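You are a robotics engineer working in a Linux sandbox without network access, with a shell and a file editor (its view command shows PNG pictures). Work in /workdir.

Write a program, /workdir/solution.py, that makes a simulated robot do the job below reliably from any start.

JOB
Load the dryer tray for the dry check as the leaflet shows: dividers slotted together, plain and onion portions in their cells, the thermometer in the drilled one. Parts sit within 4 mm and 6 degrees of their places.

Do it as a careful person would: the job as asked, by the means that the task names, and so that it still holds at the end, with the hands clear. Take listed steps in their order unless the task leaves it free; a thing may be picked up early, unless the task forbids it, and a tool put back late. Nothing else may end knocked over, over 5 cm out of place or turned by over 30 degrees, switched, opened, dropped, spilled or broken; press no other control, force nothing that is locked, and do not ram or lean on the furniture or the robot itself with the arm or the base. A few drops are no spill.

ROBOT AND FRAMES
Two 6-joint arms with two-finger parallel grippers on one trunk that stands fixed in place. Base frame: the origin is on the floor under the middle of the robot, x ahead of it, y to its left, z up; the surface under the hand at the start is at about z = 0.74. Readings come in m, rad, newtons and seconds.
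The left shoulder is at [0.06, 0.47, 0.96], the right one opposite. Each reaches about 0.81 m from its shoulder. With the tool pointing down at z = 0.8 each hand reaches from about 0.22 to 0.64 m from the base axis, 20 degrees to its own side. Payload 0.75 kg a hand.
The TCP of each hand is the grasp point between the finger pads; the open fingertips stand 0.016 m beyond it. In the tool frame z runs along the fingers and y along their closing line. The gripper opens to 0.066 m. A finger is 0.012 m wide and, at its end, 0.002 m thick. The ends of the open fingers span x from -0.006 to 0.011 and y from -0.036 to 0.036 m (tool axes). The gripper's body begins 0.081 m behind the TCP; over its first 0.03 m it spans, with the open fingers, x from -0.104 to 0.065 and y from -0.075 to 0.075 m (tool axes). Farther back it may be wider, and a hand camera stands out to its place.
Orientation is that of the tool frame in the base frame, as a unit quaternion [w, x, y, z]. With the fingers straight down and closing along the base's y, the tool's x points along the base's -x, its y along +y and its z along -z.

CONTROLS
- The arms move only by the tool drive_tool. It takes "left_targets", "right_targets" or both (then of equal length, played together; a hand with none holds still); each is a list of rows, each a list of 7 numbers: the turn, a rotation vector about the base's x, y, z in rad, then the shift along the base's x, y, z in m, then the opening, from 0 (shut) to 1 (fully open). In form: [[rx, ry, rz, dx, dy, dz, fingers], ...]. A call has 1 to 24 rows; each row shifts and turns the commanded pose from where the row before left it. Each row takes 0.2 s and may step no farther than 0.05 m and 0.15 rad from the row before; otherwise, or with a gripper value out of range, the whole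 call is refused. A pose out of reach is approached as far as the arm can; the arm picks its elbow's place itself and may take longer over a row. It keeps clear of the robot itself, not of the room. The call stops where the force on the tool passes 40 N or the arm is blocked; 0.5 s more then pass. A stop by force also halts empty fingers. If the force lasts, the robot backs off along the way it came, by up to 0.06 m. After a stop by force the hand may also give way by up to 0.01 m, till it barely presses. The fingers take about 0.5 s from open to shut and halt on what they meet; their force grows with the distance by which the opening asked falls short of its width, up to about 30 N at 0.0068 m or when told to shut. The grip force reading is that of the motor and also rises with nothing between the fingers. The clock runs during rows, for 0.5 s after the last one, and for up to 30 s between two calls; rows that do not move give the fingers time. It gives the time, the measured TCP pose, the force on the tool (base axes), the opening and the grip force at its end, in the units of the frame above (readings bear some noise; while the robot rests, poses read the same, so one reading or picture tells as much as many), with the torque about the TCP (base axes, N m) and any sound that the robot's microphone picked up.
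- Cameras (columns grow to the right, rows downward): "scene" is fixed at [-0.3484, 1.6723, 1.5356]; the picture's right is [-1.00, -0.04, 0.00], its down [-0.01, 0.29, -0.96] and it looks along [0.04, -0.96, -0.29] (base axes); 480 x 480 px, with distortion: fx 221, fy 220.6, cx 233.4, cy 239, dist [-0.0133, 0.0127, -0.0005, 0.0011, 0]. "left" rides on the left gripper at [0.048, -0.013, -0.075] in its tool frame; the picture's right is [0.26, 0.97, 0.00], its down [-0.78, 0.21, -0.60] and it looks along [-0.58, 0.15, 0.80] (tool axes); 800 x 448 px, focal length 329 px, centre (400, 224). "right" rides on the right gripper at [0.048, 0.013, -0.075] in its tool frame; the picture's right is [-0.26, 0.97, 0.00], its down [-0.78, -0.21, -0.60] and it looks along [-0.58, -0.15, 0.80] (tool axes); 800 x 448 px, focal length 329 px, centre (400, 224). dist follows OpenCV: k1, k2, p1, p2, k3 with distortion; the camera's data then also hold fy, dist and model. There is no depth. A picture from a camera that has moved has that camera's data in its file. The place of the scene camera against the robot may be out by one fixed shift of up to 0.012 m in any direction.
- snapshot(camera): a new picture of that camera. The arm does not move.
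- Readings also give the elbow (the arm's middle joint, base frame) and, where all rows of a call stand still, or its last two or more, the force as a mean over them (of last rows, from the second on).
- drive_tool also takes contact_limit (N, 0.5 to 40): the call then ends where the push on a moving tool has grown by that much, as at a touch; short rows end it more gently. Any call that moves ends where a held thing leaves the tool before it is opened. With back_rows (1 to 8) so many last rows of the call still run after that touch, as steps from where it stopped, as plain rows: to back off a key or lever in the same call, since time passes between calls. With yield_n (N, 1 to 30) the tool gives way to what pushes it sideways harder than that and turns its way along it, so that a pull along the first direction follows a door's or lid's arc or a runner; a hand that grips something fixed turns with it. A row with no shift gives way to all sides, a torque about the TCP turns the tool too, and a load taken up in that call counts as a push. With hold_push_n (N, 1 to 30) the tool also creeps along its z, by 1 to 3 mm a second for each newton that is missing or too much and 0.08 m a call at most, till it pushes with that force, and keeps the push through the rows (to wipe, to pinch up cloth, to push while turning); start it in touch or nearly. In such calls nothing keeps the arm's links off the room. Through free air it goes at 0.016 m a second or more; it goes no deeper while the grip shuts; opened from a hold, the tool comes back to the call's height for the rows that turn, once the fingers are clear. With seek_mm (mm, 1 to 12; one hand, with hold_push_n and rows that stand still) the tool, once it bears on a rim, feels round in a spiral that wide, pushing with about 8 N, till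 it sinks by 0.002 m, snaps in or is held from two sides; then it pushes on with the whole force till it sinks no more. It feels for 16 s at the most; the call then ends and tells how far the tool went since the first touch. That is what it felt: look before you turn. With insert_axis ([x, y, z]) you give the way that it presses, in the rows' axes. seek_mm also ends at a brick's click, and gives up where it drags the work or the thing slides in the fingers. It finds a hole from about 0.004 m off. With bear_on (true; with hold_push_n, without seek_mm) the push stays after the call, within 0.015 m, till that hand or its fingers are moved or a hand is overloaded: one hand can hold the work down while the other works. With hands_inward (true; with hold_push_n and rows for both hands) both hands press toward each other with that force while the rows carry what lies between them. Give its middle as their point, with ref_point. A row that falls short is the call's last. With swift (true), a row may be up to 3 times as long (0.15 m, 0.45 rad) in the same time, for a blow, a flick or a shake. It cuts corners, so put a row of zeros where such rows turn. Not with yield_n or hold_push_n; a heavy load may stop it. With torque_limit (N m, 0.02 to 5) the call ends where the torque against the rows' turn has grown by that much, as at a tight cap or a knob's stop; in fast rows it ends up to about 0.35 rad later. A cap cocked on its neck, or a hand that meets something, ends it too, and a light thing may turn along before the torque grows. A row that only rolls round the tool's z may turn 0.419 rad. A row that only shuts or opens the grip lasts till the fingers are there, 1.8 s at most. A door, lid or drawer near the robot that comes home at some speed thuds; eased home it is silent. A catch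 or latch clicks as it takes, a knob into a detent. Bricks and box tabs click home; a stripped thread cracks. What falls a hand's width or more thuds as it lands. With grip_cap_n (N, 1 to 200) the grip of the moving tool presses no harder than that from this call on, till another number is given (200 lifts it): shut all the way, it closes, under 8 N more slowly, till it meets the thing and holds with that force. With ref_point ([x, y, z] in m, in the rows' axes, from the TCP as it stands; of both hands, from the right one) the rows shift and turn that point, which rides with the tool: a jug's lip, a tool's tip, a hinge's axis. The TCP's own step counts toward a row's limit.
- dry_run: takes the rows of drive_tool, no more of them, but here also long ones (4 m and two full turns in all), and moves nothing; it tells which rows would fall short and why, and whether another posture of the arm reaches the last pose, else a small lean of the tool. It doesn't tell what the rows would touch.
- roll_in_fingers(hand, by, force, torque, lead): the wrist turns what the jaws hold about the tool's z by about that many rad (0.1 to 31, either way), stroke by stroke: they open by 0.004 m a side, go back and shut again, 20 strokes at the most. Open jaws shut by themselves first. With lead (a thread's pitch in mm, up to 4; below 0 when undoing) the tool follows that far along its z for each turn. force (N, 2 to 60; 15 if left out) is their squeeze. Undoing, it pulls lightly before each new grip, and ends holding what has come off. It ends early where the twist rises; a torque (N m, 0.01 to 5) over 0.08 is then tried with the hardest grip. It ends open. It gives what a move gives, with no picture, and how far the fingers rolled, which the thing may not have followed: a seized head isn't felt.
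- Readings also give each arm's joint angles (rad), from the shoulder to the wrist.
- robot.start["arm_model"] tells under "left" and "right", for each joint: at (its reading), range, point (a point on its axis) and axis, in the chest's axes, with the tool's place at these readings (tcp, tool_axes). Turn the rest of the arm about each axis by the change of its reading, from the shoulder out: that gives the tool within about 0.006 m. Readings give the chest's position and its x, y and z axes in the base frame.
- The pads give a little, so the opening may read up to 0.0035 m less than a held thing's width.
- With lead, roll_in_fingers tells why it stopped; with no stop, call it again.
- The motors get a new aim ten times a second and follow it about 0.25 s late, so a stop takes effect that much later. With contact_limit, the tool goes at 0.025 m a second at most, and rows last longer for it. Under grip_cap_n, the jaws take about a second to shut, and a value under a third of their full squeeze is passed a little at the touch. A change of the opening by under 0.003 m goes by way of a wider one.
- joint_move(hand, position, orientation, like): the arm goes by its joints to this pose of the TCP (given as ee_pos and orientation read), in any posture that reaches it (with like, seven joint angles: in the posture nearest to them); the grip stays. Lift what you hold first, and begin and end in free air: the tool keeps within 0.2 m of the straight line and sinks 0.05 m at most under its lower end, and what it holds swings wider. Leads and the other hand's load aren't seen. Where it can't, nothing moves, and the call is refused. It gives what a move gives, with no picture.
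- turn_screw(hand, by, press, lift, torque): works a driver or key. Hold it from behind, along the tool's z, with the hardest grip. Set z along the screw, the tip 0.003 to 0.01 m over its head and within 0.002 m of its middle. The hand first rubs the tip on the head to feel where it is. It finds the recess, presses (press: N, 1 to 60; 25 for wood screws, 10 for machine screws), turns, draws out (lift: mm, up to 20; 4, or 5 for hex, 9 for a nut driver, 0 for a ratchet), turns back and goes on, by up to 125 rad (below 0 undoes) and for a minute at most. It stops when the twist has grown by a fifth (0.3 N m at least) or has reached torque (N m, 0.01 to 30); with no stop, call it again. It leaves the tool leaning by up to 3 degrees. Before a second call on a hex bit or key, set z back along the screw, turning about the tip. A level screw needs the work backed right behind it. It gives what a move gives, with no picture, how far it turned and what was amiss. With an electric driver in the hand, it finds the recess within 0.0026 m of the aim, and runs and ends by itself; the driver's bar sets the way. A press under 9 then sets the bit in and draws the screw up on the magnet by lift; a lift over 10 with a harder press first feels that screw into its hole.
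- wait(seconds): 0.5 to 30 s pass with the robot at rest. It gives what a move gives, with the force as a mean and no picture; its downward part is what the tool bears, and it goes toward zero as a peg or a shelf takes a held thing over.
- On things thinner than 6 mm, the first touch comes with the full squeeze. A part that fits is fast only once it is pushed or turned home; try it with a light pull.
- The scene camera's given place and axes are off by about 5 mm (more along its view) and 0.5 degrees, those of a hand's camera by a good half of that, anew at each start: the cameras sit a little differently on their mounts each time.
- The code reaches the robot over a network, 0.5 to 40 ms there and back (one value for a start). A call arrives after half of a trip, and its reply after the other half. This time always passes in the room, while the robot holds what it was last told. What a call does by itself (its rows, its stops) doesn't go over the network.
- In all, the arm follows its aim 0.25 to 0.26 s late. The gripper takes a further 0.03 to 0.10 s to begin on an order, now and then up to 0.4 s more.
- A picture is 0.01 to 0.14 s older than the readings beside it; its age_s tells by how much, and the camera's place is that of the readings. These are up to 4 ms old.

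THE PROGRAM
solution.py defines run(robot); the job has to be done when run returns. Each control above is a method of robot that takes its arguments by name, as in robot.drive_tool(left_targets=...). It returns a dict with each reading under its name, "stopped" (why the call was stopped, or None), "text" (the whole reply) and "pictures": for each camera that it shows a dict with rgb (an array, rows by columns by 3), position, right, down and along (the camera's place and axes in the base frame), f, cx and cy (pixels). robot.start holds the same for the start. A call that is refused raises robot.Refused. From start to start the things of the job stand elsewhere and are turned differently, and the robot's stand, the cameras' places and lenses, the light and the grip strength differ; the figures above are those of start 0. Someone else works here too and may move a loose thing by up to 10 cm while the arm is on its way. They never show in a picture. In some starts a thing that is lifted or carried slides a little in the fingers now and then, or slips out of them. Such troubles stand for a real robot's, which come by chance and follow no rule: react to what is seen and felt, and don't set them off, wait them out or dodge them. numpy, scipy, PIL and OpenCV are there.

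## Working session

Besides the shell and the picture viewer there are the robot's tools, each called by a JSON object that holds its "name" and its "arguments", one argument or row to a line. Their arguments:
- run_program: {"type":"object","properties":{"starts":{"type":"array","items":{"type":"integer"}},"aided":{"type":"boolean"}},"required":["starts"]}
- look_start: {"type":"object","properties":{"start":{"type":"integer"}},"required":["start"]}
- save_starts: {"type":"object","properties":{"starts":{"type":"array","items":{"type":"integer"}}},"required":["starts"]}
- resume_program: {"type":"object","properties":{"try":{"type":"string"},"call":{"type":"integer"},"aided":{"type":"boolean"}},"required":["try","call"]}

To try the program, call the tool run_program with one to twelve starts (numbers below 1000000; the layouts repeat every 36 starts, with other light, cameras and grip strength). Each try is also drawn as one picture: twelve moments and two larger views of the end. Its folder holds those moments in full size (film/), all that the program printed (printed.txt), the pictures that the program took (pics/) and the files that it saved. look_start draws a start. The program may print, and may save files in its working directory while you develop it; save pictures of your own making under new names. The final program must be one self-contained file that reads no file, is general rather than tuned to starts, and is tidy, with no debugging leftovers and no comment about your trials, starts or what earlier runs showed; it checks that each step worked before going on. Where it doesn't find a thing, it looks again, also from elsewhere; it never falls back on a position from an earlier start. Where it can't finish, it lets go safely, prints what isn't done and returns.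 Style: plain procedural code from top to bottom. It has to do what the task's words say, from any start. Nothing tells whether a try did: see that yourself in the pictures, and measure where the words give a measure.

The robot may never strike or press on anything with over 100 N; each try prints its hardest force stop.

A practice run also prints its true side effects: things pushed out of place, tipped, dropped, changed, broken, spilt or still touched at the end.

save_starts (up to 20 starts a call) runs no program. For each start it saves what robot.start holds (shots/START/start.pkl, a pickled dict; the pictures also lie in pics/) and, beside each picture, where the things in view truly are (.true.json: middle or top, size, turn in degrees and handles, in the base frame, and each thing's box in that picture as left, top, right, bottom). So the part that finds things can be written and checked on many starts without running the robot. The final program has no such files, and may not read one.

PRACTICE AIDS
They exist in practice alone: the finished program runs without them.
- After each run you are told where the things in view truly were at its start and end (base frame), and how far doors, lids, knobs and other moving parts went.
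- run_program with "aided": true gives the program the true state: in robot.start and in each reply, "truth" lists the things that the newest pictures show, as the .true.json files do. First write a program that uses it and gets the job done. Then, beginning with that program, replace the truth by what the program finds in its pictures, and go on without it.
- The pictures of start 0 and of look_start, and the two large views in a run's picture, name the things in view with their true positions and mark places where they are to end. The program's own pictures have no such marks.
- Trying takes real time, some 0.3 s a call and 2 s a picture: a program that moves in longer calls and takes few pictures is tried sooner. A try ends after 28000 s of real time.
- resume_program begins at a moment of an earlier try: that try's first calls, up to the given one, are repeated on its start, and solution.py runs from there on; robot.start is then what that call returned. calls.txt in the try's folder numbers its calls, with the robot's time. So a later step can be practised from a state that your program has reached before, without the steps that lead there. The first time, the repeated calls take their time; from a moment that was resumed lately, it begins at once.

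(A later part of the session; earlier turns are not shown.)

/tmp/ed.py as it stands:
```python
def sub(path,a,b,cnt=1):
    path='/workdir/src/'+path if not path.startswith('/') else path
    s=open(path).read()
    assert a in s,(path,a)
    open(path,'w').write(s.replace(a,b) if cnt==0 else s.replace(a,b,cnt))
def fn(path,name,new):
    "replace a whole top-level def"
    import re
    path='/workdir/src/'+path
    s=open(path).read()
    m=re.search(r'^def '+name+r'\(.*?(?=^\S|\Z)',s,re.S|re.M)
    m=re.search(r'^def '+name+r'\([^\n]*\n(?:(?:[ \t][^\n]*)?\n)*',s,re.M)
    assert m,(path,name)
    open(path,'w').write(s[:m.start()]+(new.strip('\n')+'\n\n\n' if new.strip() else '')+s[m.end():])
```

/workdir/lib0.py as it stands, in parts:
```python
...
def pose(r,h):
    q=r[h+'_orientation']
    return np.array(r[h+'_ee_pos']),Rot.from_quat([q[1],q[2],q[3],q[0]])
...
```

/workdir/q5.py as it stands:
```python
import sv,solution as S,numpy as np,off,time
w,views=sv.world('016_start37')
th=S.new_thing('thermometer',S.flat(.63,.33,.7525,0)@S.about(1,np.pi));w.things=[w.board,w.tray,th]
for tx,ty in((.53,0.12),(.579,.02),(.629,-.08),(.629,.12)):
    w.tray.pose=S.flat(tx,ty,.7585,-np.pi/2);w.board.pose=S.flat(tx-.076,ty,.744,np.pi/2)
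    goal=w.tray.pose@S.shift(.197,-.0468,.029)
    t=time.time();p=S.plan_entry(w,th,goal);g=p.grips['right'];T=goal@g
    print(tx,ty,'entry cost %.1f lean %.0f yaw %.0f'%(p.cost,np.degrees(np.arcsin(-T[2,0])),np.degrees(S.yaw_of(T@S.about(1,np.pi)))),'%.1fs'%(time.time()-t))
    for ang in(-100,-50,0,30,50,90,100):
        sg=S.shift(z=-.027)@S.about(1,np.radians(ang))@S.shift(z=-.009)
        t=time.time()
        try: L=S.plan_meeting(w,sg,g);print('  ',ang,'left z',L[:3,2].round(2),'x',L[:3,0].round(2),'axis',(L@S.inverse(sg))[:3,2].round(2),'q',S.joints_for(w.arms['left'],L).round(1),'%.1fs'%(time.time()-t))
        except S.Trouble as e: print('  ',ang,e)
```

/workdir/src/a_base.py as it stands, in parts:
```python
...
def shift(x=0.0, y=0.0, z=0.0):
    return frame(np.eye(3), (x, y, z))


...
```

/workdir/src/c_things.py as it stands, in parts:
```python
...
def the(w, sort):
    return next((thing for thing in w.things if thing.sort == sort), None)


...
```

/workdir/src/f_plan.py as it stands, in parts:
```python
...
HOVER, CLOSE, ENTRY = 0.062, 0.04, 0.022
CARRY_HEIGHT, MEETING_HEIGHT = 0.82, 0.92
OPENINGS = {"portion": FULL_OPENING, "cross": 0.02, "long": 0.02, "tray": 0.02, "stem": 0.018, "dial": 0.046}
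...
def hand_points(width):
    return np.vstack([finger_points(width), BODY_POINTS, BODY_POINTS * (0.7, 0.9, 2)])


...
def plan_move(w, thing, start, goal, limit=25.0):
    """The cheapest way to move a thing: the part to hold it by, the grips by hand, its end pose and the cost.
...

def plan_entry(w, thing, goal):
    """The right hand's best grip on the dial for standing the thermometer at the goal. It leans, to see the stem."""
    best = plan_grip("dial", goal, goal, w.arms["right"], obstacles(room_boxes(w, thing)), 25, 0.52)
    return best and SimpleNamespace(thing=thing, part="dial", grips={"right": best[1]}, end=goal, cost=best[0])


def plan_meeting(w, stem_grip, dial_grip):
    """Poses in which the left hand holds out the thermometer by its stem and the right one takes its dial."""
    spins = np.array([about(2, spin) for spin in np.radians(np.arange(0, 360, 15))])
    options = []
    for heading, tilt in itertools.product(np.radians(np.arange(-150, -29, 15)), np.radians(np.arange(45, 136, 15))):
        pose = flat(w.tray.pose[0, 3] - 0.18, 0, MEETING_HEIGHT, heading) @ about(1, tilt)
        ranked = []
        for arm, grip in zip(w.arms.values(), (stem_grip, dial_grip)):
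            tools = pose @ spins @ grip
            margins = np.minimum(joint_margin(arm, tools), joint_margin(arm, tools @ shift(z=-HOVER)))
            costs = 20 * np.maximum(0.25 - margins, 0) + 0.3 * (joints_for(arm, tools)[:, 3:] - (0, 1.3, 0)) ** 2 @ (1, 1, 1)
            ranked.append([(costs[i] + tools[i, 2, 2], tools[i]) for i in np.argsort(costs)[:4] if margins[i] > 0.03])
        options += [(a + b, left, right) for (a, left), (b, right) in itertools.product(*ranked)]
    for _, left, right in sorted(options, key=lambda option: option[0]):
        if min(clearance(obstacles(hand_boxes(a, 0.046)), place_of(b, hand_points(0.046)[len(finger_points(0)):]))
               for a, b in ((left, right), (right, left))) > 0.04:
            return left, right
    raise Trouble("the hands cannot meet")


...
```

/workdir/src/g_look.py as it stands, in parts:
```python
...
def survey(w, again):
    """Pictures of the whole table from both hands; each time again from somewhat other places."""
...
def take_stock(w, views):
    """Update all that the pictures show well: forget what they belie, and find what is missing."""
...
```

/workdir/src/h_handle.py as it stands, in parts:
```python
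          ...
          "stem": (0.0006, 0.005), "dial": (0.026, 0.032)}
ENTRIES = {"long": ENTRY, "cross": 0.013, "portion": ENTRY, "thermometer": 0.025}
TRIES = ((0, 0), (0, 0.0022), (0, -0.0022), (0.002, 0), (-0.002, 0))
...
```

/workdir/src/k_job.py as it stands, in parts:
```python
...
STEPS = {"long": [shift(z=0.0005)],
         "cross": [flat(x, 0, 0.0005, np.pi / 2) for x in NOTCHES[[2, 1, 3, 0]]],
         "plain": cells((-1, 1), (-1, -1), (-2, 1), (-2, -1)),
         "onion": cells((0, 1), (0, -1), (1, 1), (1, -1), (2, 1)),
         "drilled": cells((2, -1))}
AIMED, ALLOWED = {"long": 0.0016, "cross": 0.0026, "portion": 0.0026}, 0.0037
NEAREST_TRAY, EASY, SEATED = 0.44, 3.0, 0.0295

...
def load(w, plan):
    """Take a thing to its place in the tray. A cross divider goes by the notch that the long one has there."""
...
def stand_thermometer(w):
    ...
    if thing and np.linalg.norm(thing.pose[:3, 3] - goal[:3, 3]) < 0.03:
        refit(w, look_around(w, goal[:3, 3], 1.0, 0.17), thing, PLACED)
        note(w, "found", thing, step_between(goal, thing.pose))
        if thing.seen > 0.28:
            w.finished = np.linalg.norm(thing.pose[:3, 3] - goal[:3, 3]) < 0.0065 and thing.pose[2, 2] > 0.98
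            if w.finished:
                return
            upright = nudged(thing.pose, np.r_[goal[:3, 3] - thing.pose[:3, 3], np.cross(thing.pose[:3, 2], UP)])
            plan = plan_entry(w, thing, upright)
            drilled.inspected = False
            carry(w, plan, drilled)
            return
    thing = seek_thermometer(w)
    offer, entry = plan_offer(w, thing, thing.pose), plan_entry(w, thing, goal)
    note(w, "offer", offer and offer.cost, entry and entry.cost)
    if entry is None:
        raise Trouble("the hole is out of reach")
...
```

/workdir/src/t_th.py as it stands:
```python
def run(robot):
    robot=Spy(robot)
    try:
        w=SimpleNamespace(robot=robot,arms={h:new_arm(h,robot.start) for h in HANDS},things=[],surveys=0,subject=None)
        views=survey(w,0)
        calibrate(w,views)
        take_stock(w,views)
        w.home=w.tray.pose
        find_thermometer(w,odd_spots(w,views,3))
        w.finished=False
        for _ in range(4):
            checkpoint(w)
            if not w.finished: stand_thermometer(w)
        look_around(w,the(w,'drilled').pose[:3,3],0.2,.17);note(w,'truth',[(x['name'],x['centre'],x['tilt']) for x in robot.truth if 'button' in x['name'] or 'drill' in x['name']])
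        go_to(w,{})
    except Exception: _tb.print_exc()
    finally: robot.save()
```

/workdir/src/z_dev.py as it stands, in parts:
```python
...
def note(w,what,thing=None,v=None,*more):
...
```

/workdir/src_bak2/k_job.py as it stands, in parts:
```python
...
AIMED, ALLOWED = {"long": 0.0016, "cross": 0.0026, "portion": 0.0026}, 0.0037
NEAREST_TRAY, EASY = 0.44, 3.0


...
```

{"name": "run_program", "arguments": {
  "starts": [4,30,25,33],
  "aided": true
}}

```text
start 4: the program ran to its end; ended at 183 s after 94 calls; force stops 0; side effects: none; picture: runs/023_start4/film.png
truly, at the start (base frame, m): dryer tray middle [0.578, 0.02, 0.758], turned -90.0 degrees; long divider middle [0.43, 0.02, 0.756], turned -90.0 degrees; cross divider middle [0.347, 0.135, 0.756], turned -90.0 degrees; cross divider middle [0.348, -0.095, 0.756], turned -90.0 degrees; cross divider middle [0.387, 0.135, 0.756], turned -90.0 degrees; cross divider middle [0.388, -0.095, 0.756], turned -90.0 degrees; plain beef portion middle [0.405, 0.335, 0.759], turned 4.0 degrees; plain beef portion middle [0.382, 0.517, 0.755], turned -53.0 degrees; plain beef portion middle [0.53, 0.335, 0.759], turned -2.0 degrees; plain beef portion middle [0.605, 0.485, 0.757], turned 44.0 degrees; onion beef portion middle [0.458, -0.487, 0.751], turned 28.0 degrees; onion beef portion middle [0.342, -0.447, 0.757], turned -96.0 degrees; onion beef portion middle [0.348, -0.254, 0.759], turned -13.0 degrees; onion beef portion middle [0.472, -0.316, 0.759], turned -54.0 degrees; onion beef portion middle [0.619, -0.489, 0.751], turned 20.0 degrees; drilled onion portion middle [0.626, -0.385, 0.759], turned -2.0 degrees
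truly, at the end (base frame, m): dryer tray middle [0.578, 0.02, 0.758], turned -90.0 degrees; long divider middle [0.43, 0.02, 0.756], turned -90.0 degrees; cross divider middle [0.347, 0.135, 0.756], turned -90.0 degrees; cross divider middle [0.348, -0.095, 0.756], turned -90.0 degrees; cross divider middle [0.387, 0.135, 0.756], turned -90.0 degrees; cross divider middle [0.388, -0.095, 0.756], turned -90.0 degrees; plain beef portion middle [0.405, 0.335, 0.759], turned 4.0 degrees; plain beef portion middle [0.382, 0.517, 0.755], turned -53.0 degrees; plain beef portion middle [0.53, 0.335, 0.759], turned -2.0 degrees; plain beef portion middle [0.605, 0.485, 0.757], turned 44.0 degrees; onion beef portion middle [0.458, -0.487, 0.751], turned 28.0 degrees; onion beef portion middle [0.342, -0.447, 0.757], turned -96.0 degrees; onion beef portion middle [0.348, -0.254, 0.759], turned -13.0 degrees; onion beef portion middle [0.472, -0.316, 0.759], turned -54.0 degrees; onion beef portion middle [0.619, -0.489, 0.751], turned 20.0 degrees; drilled onion portion middle [0.627, -0.382, 0.759], turned -2.0 degrees
calls 94 pictures 39 real s 233 cpu 69

start 30: the program ran to its end; ended at 109 s after 53 calls; force stops 0; side effects: none; picture: runs/023_start30/film.png
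truly, at the start (base frame, m): dryer tray middle [0.529, 0.02, 0.758], turned -90.0 degrees; long divider middle [0.381, 0.02, 0.756], turned -90.0 degrees; cross divider middle [0.298, 0.135, 0.756], turned -90.0 degrees; cross divider middle [0.338, 0.135, 0.756], turned -90.0 degrees; cross divider middle [0.336, -0.084, 0.756], turned -89.0 degrees; plain beef portion middle [0.306, 0.332, 0.759], turned -174.0 degrees; plain beef portion middle [0.313, 0.476, 0.758], turned -11.0 degrees; plain beef portion middle [0.481, 0.335, 0.759], turned -2.0 degrees; plain beef portion middle [0.45, 0.444, 0.759], turned 159.0 degrees; onion beef portion middle [0.381, -0.495, 0.751], turned 90.0 degrees; onion beef portion middle [0.336, -0.385, 0.759], turned -4.0 degrees; onion beef portion middle [0.456, -0.295, 0.759], turned -5.0 degrees; onion beef portion middle [0.456, -0.385, 0.759], turned 2.0 degrees; onion beef portion middle [0.576, -0.295, 0.759], turned 3.0 degrees; drilled onion portion middle [0.579, -0.415, 0.759], turned 131.0 degrees; button thermometer middle [0.674, 0.321, 0.749], turned 78.0 degrees
truly, at the end (base frame, m): dryer tray middle [0.529, 0.02, 0.758], turned -90.0 degrees; long divider middle [0.381, 0.02, 0.756], turned -90.0 degrees; cross divider middle [0.338, 0.135, 0.756], turned -90.0 degrees; cross divider middle [0.336, -0.084, 0.756], turned -89.0 degrees; plain beef portion middle [0.313, 0.476, 0.758], turned -11.0 degrees; plain beef portion middle [0.481, 0.335, 0.759], turned -2.0 degrees; plain beef portion middle [0.45, 0.444, 0.759], turned 159.0 degrees; onion beef portion middle [0.381, -0.495, 0.751], turned 90.0 degrees; onion beef portion middle [0.336, -0.385, 0.759], turned -4.0 degrees; onion beef portion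 middle [0.456, -0.295, 0.759], turned -5.0 degrees; onion beef portion middle [0.456, -0.385, 0.759], turned 2.0 degrees; onion beef portion middle [0.576, -0.295, 0.759], turned 3.0 degrees; drilled onion portion middle [0.579, -0.415, 0.759], turned 131.0 degrees; button thermometer middle [0.574, 0.256, 0.771], turned 71.0 degrees; green board middle [0.453, 0.02, 0.744], turned -90.0 degrees; thermometer stand middle [0.586, 0.38, 0.758], turned -90.0 degrees
Traceback (most recent call last):
  File "solution.py", line 1878, in run
    if not w.finished: stand_thermometer(w)
                       ~~~~~~~~~~~~~~~~~^^^
  File "solution.py", line 1767, in stand_thermometer
    if not move_on(w, thing, spots, lambda spot: plan_offer(w, thing, spot)):
           ~~~~~~~^^^^^^^^^^^^^^^^^^^^^^^^^^^^^^^^^^^^^^^^^^^^^^^^^^^^^^^^^^
  File "solution.py", line 1673, in move_on
    carry(w, plan, w.tray if over_tray(w, *spot[:2, 3]) else w.board)
    ~~~~~^^^^^^^^^^^^^^^^^^^^^^^^^^^^^^^^^^^^^^^^^^^^^^^^^^^^^^^^^^^^
  File "solution.py", line 1545, in carry
    watchers = set_down(w, plan, base, place)
  File "solution.py", line 1455, in set_down
    line(w, tools_for(plan, lifted(base.pose @ place)), 0.025, rest=0)
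    ~~~~^^^^^^^^^^^^^^^^^^^^^^^^^^^^^^^^^^^^^^^^^^^^^^^^^^^^^^^^^^^^^^
  File "solution.py", line 242, in line
    follow(w, paths, rest, touching)
    ~~~~~~^^^^^^^^^^^^^^^^^^^^^^^^^^
  File "solution.py", line 211, in follow
    drive(w, split_long({hand: rows_for(w.arms[hand], commands + commands[-1:] * rest, w.arms[hand].fingers)
    ~~~~~^^^^^^^^^^^^^^^^^^^^^^^^^^^^^^^^^^^^^^^^^^^^^^^^^^^^^^^^^^^^^^^^^^^^^^^^^^^^^^^^^^^^^^^^^^^^^^^^^^^
  File "solution.py", line 205, in drive
    raise Trouble("a move was stopped: " + reply["stopped"])
<run_path>.Trouble: a move was stopped: stopped in row 13 (left hand): the held thing left the tool; the commanded pose is now the measured one
calls 53 pictures 27 real s 182 cpu 65

start 25: the program ran to its end; ended at 192 s after 95 calls; force stops 0; side effects: none; picture: runs/023_start25/film.png
truly, at the start (base frame, m): dryer tray middle [0.529, -0.03, 0.758], turned -90.0 degrees; long divider middle [0.381, -0.03, 0.756], turned -90.0 degrees; cross divider middle [0.297, 0.085, 0.756], turned -90.0 degrees; cross divider middle [0.337, 0.085, 0.756], turned -90.0 degrees; cross divider middle [0.338, -0.145, 0.756], turned -90.0 degrees; plain beef portion middle [0.355, 0.285, 0.759], turned 4.0 degrees; plain beef portion middle [0.488, 0.285, 0.759], turned -14.0 degrees; plain beef portion middle [0.623, 0.412, 0.759], turned -158.0 degrees; plain beef portion middle [0.48, 0.399, 0.759], turned -4.0 degrees; onion beef portion middle [0.336, -0.345, 0.759], turned 3.0 degrees; onion beef portion middle [0.336, -0.435, 0.759], turned -4.0 degrees; onion beef portion middle [0.447, -0.426, 0.759], turned 88.0 degrees; onion beef portion middle [0.333, -0.538, 0.751], turned 10.0 degrees; onion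 beef portion middle [0.514, -0.564, 0.751], turned -3.0 degrees; drilled onion portion middle [0.592, -0.396, 0.759], turned 145.0 degrees; button thermometer middle [0.397, 0.435, 0.764], turned 169.0 degrees
truly, at the end (base frame, m): dryer tray middle [0.529, -0.03, 0.758], turned -90.0 degrees; long divider middle [0.377, -0.028, 0.756], turned -90.0 degrees; cross divider middle [0.297, 0.085, 0.756], turned -90.0 degrees; cross divider middle [0.287, -0.16, 0.756], turned 83.0 degrees; cross divider middle [0.337, 0.085, 0.756], turned -90.0 degrees; cross divider middle [0.338, -0.145, 0.756], turned -90.0 degrees; plain beef portion middle [0.355, 0.285, 0.759], turned 4.0 degrees; plain beef portion middle [0.488, 0.285, 0.759], turned -14.0 degrees; plain beef portion middle [0.623, 0.412, 0.759], turned -158.0 degrees; plain beef portion middle [0.48, 0.399, 0.759], turned -4.0 degrees; onion beef portion middle [0.336, -0.345, 0.759], turned 3.0 degrees; onion beef portion middle [0.336, -0.435, 0.759], turned -4.0 degrees; onion beef portion middle [0.447, -0.426, 0.759], turned 88.0 degrees; onion beef portion middle [0.333, -0.538, 0.751], turned 10.0 degrees; onion beef portion middle [0.514, -0.564, 0.751], turned -3.0 degrees; drilled onion portion middle [0.591, -0.395, 0.759], turned 145.0 degrees
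calls 95 pictures 39 real s 238 cpu 69

start 33: the program ran to its end; ended at 186 s after 95 calls; force stops 0; side effects: none; picture: runs/023_start33/film.png
truly, at the start (base frame, m): dryer tray middle [0.579, -0.03, 0.758], turned -90.0 degrees; long divider middle [0.431, -0.03, 0.756], turned -90.0 degrees; cross divider middle [0.347, 0.085, 0.756], turned -90.0 degrees; cross divider middle [0.348, -0.145, 0.756], turned -90.0 degrees; cross divider middle [0.387, 0.085, 0.756], turned -90.0 degrees; cross divider middle [0.388, -0.145, 0.756], turned -90.0 degrees; plain beef portion middle [0.345, 0.249, 0.759], turned -176.0 degrees; plain beef portion middle [0.369, 0.438, 0.757], turned 40.0 degrees; plain beef portion middle [0.53, 0.285, 0.759], turned -2.0 degrees; plain beef portion middle [0.538, 0.395, 0.759], turned -95.0 degrees; onion beef portion middle [0.386, -0.345, 0.759], turned 3.0 degrees; onion beef portion middle [0.414, -0.475, 0.759], turned -109.0 degrees; onion beef portion middle [0.506, -0.345, 0.759], turned -5.0 degrees; onion beef portion middle [0.644, -0.377, 0.759], turned 114.0 degrees; drilled onion portion middle [0.634, -0.537, 0.751], turned 2.0 degrees; button thermometer middle [0.721, 0.333, 0.76], turned -151.0 degrees
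truly, at the end (base frame, m): dryer tray middle [0.579, -0.03, 0.758], turned -90.0 degrees; long divider middle [0.431, -0.03, 0.756], turned -90.0 degrees; cross divider middle [0.347, 0.085, 0.756], turned -90.0 degrees; cross divider middle [0.348, -0.145, 0.756], turned -90.0 degrees; cross divider middle [0.387, 0.085, 0.756], turned -90.0 degrees; cross divider middle [0.388, -0.145, 0.756], turned -90.0 degrees; plain beef portion middle [0.345, 0.249, 0.759], turned -176.0 degrees; plain beef portion middle [0.369, 0.438, 0.757], turned 40.0 degrees; plain beef portion middle [0.53, 0.285, 0.759], turned -2.0 degrees; plain beef portion middle [0.538, 0.395, 0.759], turned -95.0 degrees; onion beef portion middle [0.386, -0.345, 0.759], turned 3.0 degrees; onion beef portion middle [0.414, -0.475, 0.759], turned -109.0 degrees; onion beef portion middle [0.506, -0.345, 0.759], turned -5.0 degrees; onion beef portion middle [0.521, -0.467, 0.759], turned -56.0 degrees; onion beef portion middle [0.644, -0.377, 0.759], turned 114.0 degrees; drilled onion portion middle [0.632, -0.536, 0.751], turned 2.0 degrees
calls 95 pictures 39 real s 241 cpu 69
```

```bash
cd /workdir && for r in 4 30 25 33; do echo "--- $r"; grep -v -E "checkpoint|aslant|level|found (portion|cross|long)" runs/023_start$r/notes.txt | cut -c1-170; done
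```

```text
--- 4
37 spot 752.0 478.0 756.0 -> 751.9 474.8 745.5 tilt 180 0.35/0.35 0.12/0.15 0.26/0.32 ([0.745, 0.474, 0.76], 180)
44 spot 751.9 474.8 756.0 -> 751.7 474.6 745.5 tilt 180 0.36/0.36 0.12/0.16 0.27/0.33 ([0.745, 0.474, 0.76], 180)
44 offer 1.501628499892525 5.1804743227643486e-05
47 before thermo 1.5 -0.5 0.0 0.0 0.0 0.0 seen 0.41 at 753.1 474.2 745.6 tilt 179.9 ([0.745, 0.474, 0.76], 180)
50 down thermometer -1.5 0.6 -1.0 
51 shut thermometer -2.1 -0.0 -1.1 w 2.2 66.1
58 held thermo -0.9 0.9 0.2 -0.1 0.8 0.1 seen 0.35 at 406.6 5.1 920.6 tilt 75.8
61 meet thermometer -0.4 -0.4 -0.3 
62 shut thermometer -0.1 -1.0 -0.7 w 2.2 28.0
67 held thermo 0.2 -0.9 0.5 0.1 0.3 -0.1 seen 0.47 at 405.5 6.9 919.5 tilt 75.6
73 hole [('right', '1.3 0.4')] 
73 held thermo -1.3 0.6 3.2 -0.4 0.6 0.2 seen 0.46 at 635.8 -386.1 812.3 tilt 0.9
75 entry thermometer -0.4 -0.1 -0.2 
76 lower thermometer -2.7 0.7 -4.6 
80 placed thermo 2.8 -0.8 4.7 -0.1 -0.5 -0.1
86 found thermo 3.4 -3.1 0.8 3.6 2.2 -0.1 seen 0.38 at 638.0 -388.1 789.4 tilt 4.2
93 truth [('drilled onion portion', [0.627, -0.382, 0.759], 0)] 
--- 30
37 spot 660.0 320.0 756.0 -> 659.7 324.0 756.3 tilt 67 0.16/0.17 0.32/0.44 0.21/0.28 ([0.674, 0.321, 0.749], 66)
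44 spot 659.7 324.0 756.0 -> 659.5 324.2 756.6 tilt 67 0.16/0.16 0.31/0.43 0.20/0.26 ([0.674, 0.321, 0.749], 66)
44 offer  5.1804743227643486e-05
47 before thermo -3.0 1.5 0.2 0.0 0.0 0.0 seen 0.50 at 656.5 325.7 756.8 tilt 67.0 ([0.674, 0.321, 0.749], 66)
50 down thermometer 0.7 -0.5 0.4 
51 shut thermometer 0.2 0.0 1.0 w 27.7 66.0
--- 25
37 spot 396.0 438.0 756.0 -> 393.9 431.8 751.0 tilt 159 0.18/0.21 0.12/0.15 0.23/0.40 ([0.397, 0.435, 0.764], 159)
44 spot 393.9 431.8 756.0 -> 394.1 431.9 751.3 tilt 159 0.18/0.22 0.11/0.13 0.24/0.42 ([0.397, 0.435, 0.764], 159)
44 offer 0.02936913108843881 5.1804743227643486e-05
48 before thermo 0.6 1.1 -0.2 0.0 -0.0 0.0 seen 0.43 at 394.7 433.0 751.2 tilt 159.4
50 down thermometer -0.3 1.0 -1.5 
51 shut thermometer -0.4 1.5 -1.1 w 2.3 66.2
57 held thermo 0.2 0.6 4.7 0.6 3.4 0.1 seen 0.60 at 357.1 5.7 915.0 tilt 138.8 ([0.349, 0.015, 0.927], 139)
63 meet thermometer 0.1 -0.9 -1.5 
64 shut thermometer 0.3 -1.1 -1.6 w 2.3 27.9
69 held thermo -0.1 -0.8 1.1 0.2 0.7 -0.1 seen 0.57 at 357.1 5.8 917.9 tilt 139.2
74 hole [('right', '1.0 0.5')] 
74 held thermo -2.9 0.8 4.3 -0.3 -1.3 0.2 seen 0.49 at 602.7 -393.3 815.6 tilt 1.6
75 entry thermometer -0.4 -0.9 -0.1 
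76 lower thermometer -0.3 0.1 -2.2 
80 placed thermo 0.3 -0.1 2.2 0.1 -0.2 0.0
86 found thermo 0.8 1.7 0.3 -2.8 3.6 0.0 seen 0.40 at 598.2 -390.5 788.8 tilt 4.6
94 truth [('drilled onion portion', [0.591, -0.395, 0.759], 0)] 
--- 33
37 spot 718.0 340.0 756.0 -> 718.3 338.7 745.5 tilt 180 0.41/0.42 0.14/0.19 0.31/0.38 ([0.721, 0.333, 0.76], 180)
43 spot 718.3 338.7 756.0 -> 718.5 338.4 745.5 tilt 180 0.40/0.40 0.14/0.20 0.29/0.35 ([0.721, 0.333, 0.76], 180)
43 offer 0.7405250997126672 5.1804743227643486e-05
46 before thermo 0.8 0.6 -0.0 0.0 0.0 -0.0 seen 0.41 at 719.3 339.0 745.5 tilt 179.9 ([0.721, 0.333, 0.76], 180)
48 down thermometer 0.9 -0.9 1.6 
49 shut thermometer 0.8 -2.3 2.3 w 2.6 66.1
56 held thermo -0.3 -1.0 -0.4 0.2 -0.3 -0.1 seen 0.39 at 398.7 4.2 923.2 tilt 76.9
58 meet thermometer 0.5 -0.1 0.9 
59 shut thermometer 1.0 -0.9 1.7 w 2.6 28.4
64 held thermo 0.4 -1.1 -0.6 0.1 0.2 -0.1 seen 0.49 at 396.6 2.7 922.4 tilt 77.1
70 hole [('right', '-0.5 0.5')] 
70 held thermo -1.5 0.9 2.9 0.2 -1.0 -0.1 seen 0.46 at 635.5 -531.2 808.5 tilt 1.2
74 entry thermometer 0.3 -0.3 2.0 
75 lower thermometer 0.1 -0.0 -1.6 
79 placed thermo -0.1 0.1 1.6 0.1 -0.0 0.1
86 found thermo -0.7 -2.2 1.8 1.4 0.8 0.1 seen 0.45 at 632.9 -534.7 782.3 tilt 1.6
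94 truth [('drilled onion portion', [0.632, -0.536, 0.751], 0)] 
```

```bash
cd /workdir && export OMP_NUM_THREADS=1 && python - <<'E'
import pickle,numpy as np,solution as S
np.set_printoptions(precision=3,suppress=True,linewidth=200)
L=pickle.load(open('runs/023_start30/log.pkl','rb'))
for i in (50,51,52,53):
    n,kw,r=L[i];print(i,n,len(kw.get('left_targets',[])),r['t'],r['left_ee_pos'],r['left_grip_width'],r['left_grip_force'],r['stopped'])
print(L[53][2]['text'][:600])
print(np.array(L[53][1]['left_targets']))
L=pickle.load(open('runs/023_start25/log.pkl','rb'))
from scipy.spatial.transform import Rotation as R
for i in range(52,73):
    n,kw,r=L[i]
    if n=='drive_tool':
        o=[]
        for h in S.HANDS:
            q=r[h+'_orientation'];M=R.from_quat(np.r_[q[1:],q[0]]).as_matrix();o.append('%s z%s x%s el%s'%(np.array(r[h+'_ee_pos']),M[:,2].round(1),M[:,0].round(1),np.array(r[h+'_elbow']).round(2)))
        print(i,*o,[x['centre'] for x in r.get('truth',[]) if 'long' in x['name']])
E
```

```text
50 drive_tool 4 103.9 [0.6533, 0.3364, 0.7677] 0.046 0.0 None
51 drive_tool 1 104.8 [0.6537, 0.3361, 0.7671] 0.0277 33.0 None
52 drive_tool 5 106.3 [0.6524, 0.3372, 0.831] 0.0276 33.5 None
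53 drive_tool 17 109.4 [0.4622, 0.1952, 0.8209] 0.0 21.3 stopped in row 13 (left hand): the held thing left the tool; the commanded pose is now the measured one
t: 109.4
left_ee_pos: [0.4622, 0.1952, 0.8209]
left_orientation: [0.213, -0.292, 0.93, 0.063]
left_force: [10.5, -10.2, -3.7]
left_ft_torque: [0.13, 0.18, 0.19]
left_grip_width: 0.0
left_grip_force: 21.3
left_joint angles: [0.775, 0.595, 0.0, 1.593, -0.555, 0.934, 1.714]
left_elbow: [0.2186, 0.317, 1.1737]
right_ee_pos: [0.3073, -0.518, 0.947]
right_orientation: [0.012, 0.0, 1.0, 0.006]
right_force: [0.5, -0.3, 0.1]
right_ft_torque: [-0.04, -0.18, -0.05]
right_grip_width: 0.066
right_grip_force: 0.0
right_joint angles: [-0.204, -0.288, 0.0, 2.262, 0.017, 1.147, -0.213]
right_elbow: [0.0317, -0
[[ 0.002  0.008 -0.004 -0.004 -0.003 -0.005  0.   ]
 [-0.004  0.007  0.099 -0.02  -0.015 -0.002  0.   ]
 [-0.004  0.007  0.099 -0.02  -0.015 -0.001  0.   ]
 [-0.003  0.007  0.098 -0.02  -0.015 -0.001  0.   ]
 [ 0.001  0.013  0.1   -0.021 -0.014 -0.002  0.   ]
 [-0.002  0.007  0.099 -0.019 -0.015 -0.001  0.   ]
 [-0.001  0.007  0.098 -0.019 -0.015 -0.001  0.   ]
 [-0.001  0.007  0.098 -0.019 -0.015 -0.001  0.   ]
 [ 0.014  0.024  0.098 -0.019 -0.015 -0.015  0.   ]
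 [ 0.002  0.004  0.098 -0.019 -0.015 -0.     0.   ]
 [-0.     0.007  0.1   -0.02  -0.015 -0.     0.   ]
 [ 0.003  0.005  0.098 -0.019 -0.015 -0.     0.   ]
 [ 0.003  0.004  0.097 -0.019 -0.015 -0.     0.   ]
 [ 0.003  0.004  0.097 -0.019 -0.015  0.     0.   ]
 [ 0.003  0.004  0.097 -0.019 -0.015  0.     0.   ]
 [ 0.003  0.004  0.097 -0.019 -0.015  0.     0.   ]
 [ 0.003  0.004  0.097 -0.019 -0.015  0.     0.   ]]
52 [0.394 0.442 0.851] z[ 0.  -0.2 -1. ] x[-0.   1.  -0.2] el[0.17 0.47 1.25] [ 0.29  -0.517  0.946] z[-0.  0. -1.] x[-1.  0.  0.] el[ 0.03 -0.47  1.26] [[0.381, -0.03, 0.756]]
53 [0.393 0.442 0.919] z[ 0.  -0.2 -1. ] x[-0.   1.  -0.2] el[0.13 0.47 1.26] [ 0.29  -0.517  0.946] z[-0.  0. -1.] x[-1.  0.  0.] el[ 0.03 -0.47  1.26] [[0.381, -0.03, 0.756]]
54 [0.339 0.023 0.945] z[ 0.3 -0.5 -0.8] x[-0.4  0.7 -0.6] el[0.14 0.35 1.23] [ 0.29  -0.517  0.946] z[-0.  0. -1.] x[-1.  0.  0.] el[ 0.03 -0.47  1.26] [[0.381, -0.03, 0.756]]
55 [0.339 0.022 0.946] z[ 0.3 -0.5 -0.8] x[-0.4  0.7 -0.6] el[0.13 0.35 1.23] [ 0.388 -0.068  0.919] z[-0.4  0.9  0.3] x[-0.1 -0.3  0.9] el[ 0.3  -0.34  1.09] [[0.381, -0.03, 0.756]]
58 [0.34  0.022 0.946] z[ 0.3 -0.5 -0.8] x[-0.4  0.7 -0.6] el[0.13 0.35 1.23] [ 0.378 -0.03   0.916] z[-0.4  0.9  0.4] x[-0.  -0.4  0.9] el[ 0.3  -0.31  1.08] [[0.381, -0.03, 0.756]]
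59 [0.339 0.021 0.946] z[ 0.3 -0.5 -0.8] x[-0.4  0.7 -0.6] el[0.13 0.35 1.23] [ 0.359 -0.006  0.912] z[-0.4  0.9  0.4] x[-0.  -0.4  0.9] el[ 0.28 -0.29  1.07] [[0.377, -0.028, 0.756]]
60 [0.339 0.021 0.946] z[ 0.3 -0.5 -0.8] x[-0.4  0.7 -0.6] el[0.13 0.35 1.23] [ 0.361 -0.006  0.912] z[-0.4  0.9  0.4] x[-0.  -0.4  0.9] el[ 0.28 -0.3   1.07] [[0.377, -0.028, 0.756]]
61 [0.339 0.021 0.946] z[ 0.3 -0.5 -0.8] x[-0.4  0.7 -0.6] el[0.13 0.35 1.23] [ 0.364 -0.008  0.912] z[-0.4  0.9  0.4] x[-0.  -0.4  0.9] el[ 0.28 -0.3   1.07] [[0.377, -0.028, 0.756]]
62 [0.339 0.021 0.946] z[ 0.3 -0.5 -0.8] x[-0.4  0.7 -0.6] el[0.13 0.35 1.23] [ 0.361 -0.009  0.911] z[-0.4  0.9  0.4] x[-0.  -0.4  0.9] el[ 0.29 -0.3   1.07] [[0.377, -0.028, 0.756]]
63 [0.339 0.021 0.946] z[ 0.3 -0.5 -0.8] x[-0.4  0.7 -0.6] el[0.13 0.35 1.23] [ 0.363 -0.006  0.918] z[-0.4  0.9  0.4] x[-0.  -0.4  0.9] el[ 0.28 -0.3   1.08] [[0.377, -0.028, 0.756]]
64 [0.34  0.021 0.946] z[ 0.3 -0.5 -0.8] x[-0.4  0.7 -0.6] el[0.13 0.35 1.23] [ 0.363 -0.006  0.918] z[-0.4  0.9  0.4] x[-0.  -0.4  0.9] el[ 0.28 -0.3   1.08] [[0.377, -0.028, 0.756]]
65 [0.34  0.021 0.946] z[ 0.3 -0.5 -0.8] x[-0.4  0.7 -0.6] el[0.13 0.35 1.23] [ 0.363 -0.006  0.918] z[-0.4  0.9  0.4] x[-0.  -0.4  0.9] el[ 0.28 -0.3   1.08] [[0.377, -0.028, 0.756]]
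66 [0.33  0.037 0.969] z[ 0.3 -0.5 -0.8] x[-0.4  0.7 -0.6] el[0.12 0.37 1.24] [ 0.363 -0.006  0.919] z[-0.4  0.9  0.4] x[-0.  -0.4  0.9] el[ 0.28 -0.3   1.08] [[0.377, -0.028, 0.756]]
67 [0.313 0.069 0.995] z[ 0.3 -0.5 -0.8] x[-0.4  0.7 -0.6] el[0.1  0.41 1.26] [ 0.363 -0.006  0.92 ] z[-0.4  0.9  0.4] x[-0.  -0.4  0.9] el[ 0.28 -0.3   1.08] [[0.377, -0.028, 0.756]]
70 [0.299 0.514 0.95 ] z[ 0.  0. -1.] x[-1.  0. -0.] el[0.02 0.46 1.26] [ 0.363 -0.005  0.922] z[-0.4  0.9  0.4] x[-0.  -0.4  0.9] el[ 0.28 -0.3   1.08] [[0.377, -0.028, 0.756]]
71 [0.3   0.514 0.951] z[ 0.  0. -1.] x[-1.  0. -0.] el[0.02 0.46 1.26] [ 0.589 -0.398  0.912] z[ 0.4 -0.1 -0.9] x[-0.9  0.3 -0.5] el[ 0.24 -0.43  1.21] [[0.377, -0.028, 0.756]]
72 [0.3   0.515 0.951] z[ 0.  0. -1.] x[-1.  0. -0.] el[0.02 0.46 1.26] [ 0.59  -0.401  0.826] z[ 0.5 -0.1 -0.9] x[-0.8  0.3 -0.5] el[ 0.26 -0.43  1.19] [[0.377, -0.028, 0.756]]
```

View /workdir/runs/023_start25/film.png

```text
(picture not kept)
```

```bash
cd /workdir && export OMP_NUM_THREADS=1 && python - <<'E'
from ed import *
sub('f_plan.py','CARRY_HEIGHT, MEETING_HEIGHT = 0.82, 0.92','CARRY_HEIGHT, MEETING_HEIGHT = 0.82, 0.99')
sub('f_plan.py','''            ranked.append([(costs[i] + tools[i, 2, 2], tools[i]) for i in np.argsort(costs)[:4] if margins[i] > 0.03])
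''','''            lowest = (hand_points(0.046) @ tools[:, 2, :3].T).min(axis=0) + tools[:, 2, 3]
            usable = (margins > 0.03) & (lowest > CARRY_HEIGHT + 0.03)
            ranked.append([(costs[i] + tools[i, 2, 2], tools[i]) for i in np.argsort(costs) if usable[i]][:4])
''')
sub('k_job.py','''plan_entry(w, thing, goal)
''','''plan_entry(w, thing, shift(z=LET_SINK) @ goal)
''')
sub('k_job.py','plan = plan_entry(w, thing, upright)','plan = plan_entry(w, thing, shift(z=LET_SINK) @ upright)')
sub('k_job.py','NEAREST_TRAY, EASY, SEATED = 0.44, 3.0, 0.0295','NEAREST_TRAY, EASY = 0.44, 3.0\nSEATED, LET_SINK = 0.030, 0.004')
sub('h_handle.py','"thermometer": 0.025}','"thermometer": 0.021}')
sub('t_th.py','''        w.finished=False
''','''        dr=the(w,'drilled');load(w,plan_move(w,dr,dr.pose,w.tray.pose@STEPS['drilled'][0]));take_stock(w,survey(w,0));note(w,'truth',[(x['name'],x['centre'],x['tilt']) for x in robot.truth if 'drill' in x['name']])
''')
E
./build.sh t_th.py; sed -i 's/L=S.plan_meeting(w,sg,g)/L,Rr=S.plan_meeting(w,sg,g)/; s/,.x.,L\[:3,0\].round(2)/,"right z",Rr[:3,2].round(2)/; s/for ang in(-100,-50,0,30,50,90,100)/for ang in(-100,-80,-50,-20,0,30,50,80,100)/' q5.py; python q5.py | cut -c1-150
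```

```text
0.53 0.12 entry cost 0.0 lean 30 yaw -15 0.0s
   -100 left z [-0.44 -0.76 -0.47] right z [-0.03  0.71 -0.7 ] axis [ 0.5  -0.5   0.71] q [0.7 0.5 1.5 1.2 1.3 2. ] 0.4s
   -80 left z [-0.3  -0.88 -0.37] right z [ 0.16  0.59 -0.79] axis [ 0.35 -0.61  0.71] q [0.7 0.4 1.7 1.4 1.1 1.7] 0.4s
   -50 left z [ 0.9  -0.29 -0.32] right z [-0.32  0.59 -0.74] axis [ 0.75 -0.43  0.5 ] q [ 1.4  0.4  1.8 -1.6  1.  -1.2] 0.2s
   -20 left z [-0.61 -0.63 -0.48] right z [ 0.84  0.48 -0.26] axis [-0.84 -0.48 -0.26] q [0.6 0.8 1.  1.1 1.6 0.5] 0.2s
   0 left z [ 0.84 -0.48 -0.26] right z [-0.7   0.69 -0.19] axis [ 0.84 -0.48 -0.26] q [ 1.3  0.2  2.  -1.9  0.8 -0.1] 0.2s
   30 left z [ 0.5  -0.5  -0.71] right z [-0.49  0.85 -0.19] axis [ 0.68 -0.68 -0.26] q [ 1.1  0.1  1.8 -0.5  0.5  0.7] 0.2s
   50 left z [ 0.45 -0.45 -0.77] right z [-0.44  0.79 -0.43] axis [ 0.71 -0.71  0.  ] q [ 1.1  0.2  1.7 -0.3  0.6  0.6] 0.2s
   80 left z [ 0.09 -0.62 -0.78] right z [-0.45  0.82 -0.35] axis [ 0.84 -0.48  0.26] q [0.9 0.2 1.7 0.5 0.7 0.1] 0.5s
   100 left z [-0.56 -0.77  0.29] right z [-0.51  0.85  0.1 ] axis [ 0.84 -0.48 -0.26] q [ 0.6  0.8  1.5  1.8  1.8 -0.4] 1.4s
0.579 0.02 entry cost 0.0 lean 30 yaw 60 0.0s
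   -100 left z [-0.44 -0.76 -0.47] right z [-0.03  0.71 -0.7 ] axis [ 0.5  -0.5   0.71] q [0.6 0.6 1.3 1.2 1.4 2.1] 0.3s
   -80 left z [ 0.71 -0.41 -0.57] right z [-0.28  0.74 -0.61] axis [ 0.61 -0.35  0.71] q [ 1.1  0.3  1.8 -1.1  0.5 -1.6] 0.3s
   -50 left z [ 0.9  -0.29 -0.32] right z [-0.32  0.59 -0.74] axis [ 0.75 -0.43  0.5 ] q [ 1.3  0.4  1.8 -1.6  0.9 -1.2] 0.2s
   -20 left z [ 0.81 -0.47 -0.34] right z [-0.57  0.74 -0.35] axis [ 0.87 -0.5   0.  ] q [ 1.2  0.3  1.9 -1.8  0.6 -1. ] 0.2s
   0 left z [ 0.35 -0.61 -0.71] right z [-0.48  0.84  0.26] axis [ 0.35 -0.61 -0.71] q [0.9 0.2 1.6 0.2 0.5 0. ] 0.2s
   30 left z [ 0.5  -0.5  -0.71] right z [-0.49  0.85 -0.19] axis [ 0.68 -0.68 -0.26] q [ 1.   0.2  1.7 -0.3  0.5  0.5] 0.2s
   50 left z [ 0.45 -0.45 -0.77] right z [-0.44  0.79 -0.43] axis [ 0.71 -0.71  0.  ] q [ 1.   0.2  1.6 -0.2  0.6  0.4] 0.2s
   80 left z [ 0.09 -0.62 -0.78] right z [-0.45  0.82 -0.35] axis [ 0.84 -0.48  0.26] q [0.8 0.3 1.5 0.6 0.8 0. ] 0.4s
   100 left z [-0.64 -0.77  0.  ] right z [-0.5   0.87  0.  ] axis [ 0.87 -0.5   0.  ] q [ 0.6  0.8  1.2  1.6  1.7 -0.4] 1.1s
0.629 -0.08 entry cost 0.0 lean 30 yaw -30 0.0s
   -100 left z [-0.44 -0.76 -0.47] right z [-0.03  0.71 -0.7 ] axis [ 0.5  -0.5   0.71] q [0.6 0.8 0.9 1.1 1.5 2.2] 0.3s
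   -80 left z [-0.04 -0.83 -0.55] right z [ 0.33  0.63 -0.7 ] axis [ 0.18 -0.68  0.71] q [0.6 0.5 1.4 1.1 0.9 1.8] 0.2s
   -50 left z [-0.29 -0.79 -0.54] right z [ 0.75  0.43 -0.5 ] axis [-0.87 -0.5   0.  ] q [0.5 0.8 0.9 1.  1.4 0.6] 0.2s
   -20 left z [ 0.17 -0.83 -0.53] right z [-0.    0.97 -0.26] axis [ 0.   -0.97 -0.26] q [0.6 0.4 1.6 1.2 0.7 1.1] 0.2s
   0 left z [ 0.22 -0.84 -0.5 ] right z [-0.13  0.99  0.01] axis [ 0.22 -0.84 -0.5 ] q [0.7 0.3 1.6 1.3 0.6 0.1] 0.2s
   30 left z [ 0.5  -0.5  -0.71] right z [-0.41  0.91 -0.12] axis [ 0.68 -0.68 -0.26] q [ 0.9  0.3  1.5 -0.2  0.5  0.3] 0.2s
   50 left z [ 0.45 -0.45 -0.77] right z [-0.36  0.86 -0.35] axis [ 0.71 -0.71  0.  ] q [ 0.9  0.3  1.5 -0.1  0.6  0.2] 0.2s
   80 left z [ 0.41 -0.53 -0.74] right z [-0.4   0.81 -0.43] axis [ 0.75 -0.43  0.5 ] q [0.9 0.3 1.5 0.1 0.5 0.3] 0.3s
   100 left z [-0.56 -0.77 -0.29] right z [-0.51  0.85 -0.1 ] axis [ 0.84 -0.48  0.26] q [ 0.5  0.9  0.9  1.3  1.6 -0.4] 1.0s
0.629 0.12 entry cost 0.0 lean 30 yaw 30 0.0s
   -100 left z [-0.44 -0.76 -0.47] right z [-0.03  0.71 -0.7 ] axis [ 0.5  -0.5   0.71] q [0.6 0.8 0.9 1.1 1.5 2.2] 0.3s
   -80 left z [-0.04 -0.83 -0.55] right z [ 0.33  0.63 -0.7 ] axis [ 0.18 -0.68  0.71] q [0.6 0.5 1.4 1.1 0.9 1.8] 0.2s
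   -50 left z [-0.29 -0.79 -0.54] right z [ 0.75  0.43 -0.5 ] axis [-0.87 -0.5   0.  ] q [0.5 0.8 0.9 1.  1.4 0.6] 0.2s
   -20 left z [ 0.17 -0.83 -0.53] right z [-0.    0.97 -0.26] axis [ 0.   -0.97 -0.26] q [0.6 0.4 1.6 1.2 0.7 1.1] 0.2s
   0 left z [ 0.22 -0.84 -0.5 ] right z [-0.13  0.99  0.01] axis [ 0.22 -0.84 -0.5 ] q [0.7 0.3 1.6 1.3 0.6 0.1] 0.2s
   30 left z [ 0.5  -0.5  -0.71] right z [-0.41  0.91 -0.12] axis [ 0.68 -0.68 -0.26] q [ 0.9  0.3  1.5 -0.2  0.5  0.3] 0.2s
   50 left z [ 0.45 -0.45 -0.77] right z [-0.36  0.86 -0.35] axis [ 0.71 -0.71  0.  ] q [ 0.9  0.3  1.5 -0.1  0.6  0.2] 0.2s
   80 left z [ 0.41 -0.53 -0.74] right z [-0.4   0.81 -0.43] axis [ 0.75 -0.43  0.5 ] q [0.9 0.3 1.5 0.1 0.5 0.3] 0.3s
   100 left z [-0.56 -0.77 -0.29] right z [-0.51  0.85 -0.1 ] axis [ 0.84 -0.48  0.26] q [ 0.5  0.9  0.9  1.3  1.6 -0.4] 1.0s
```

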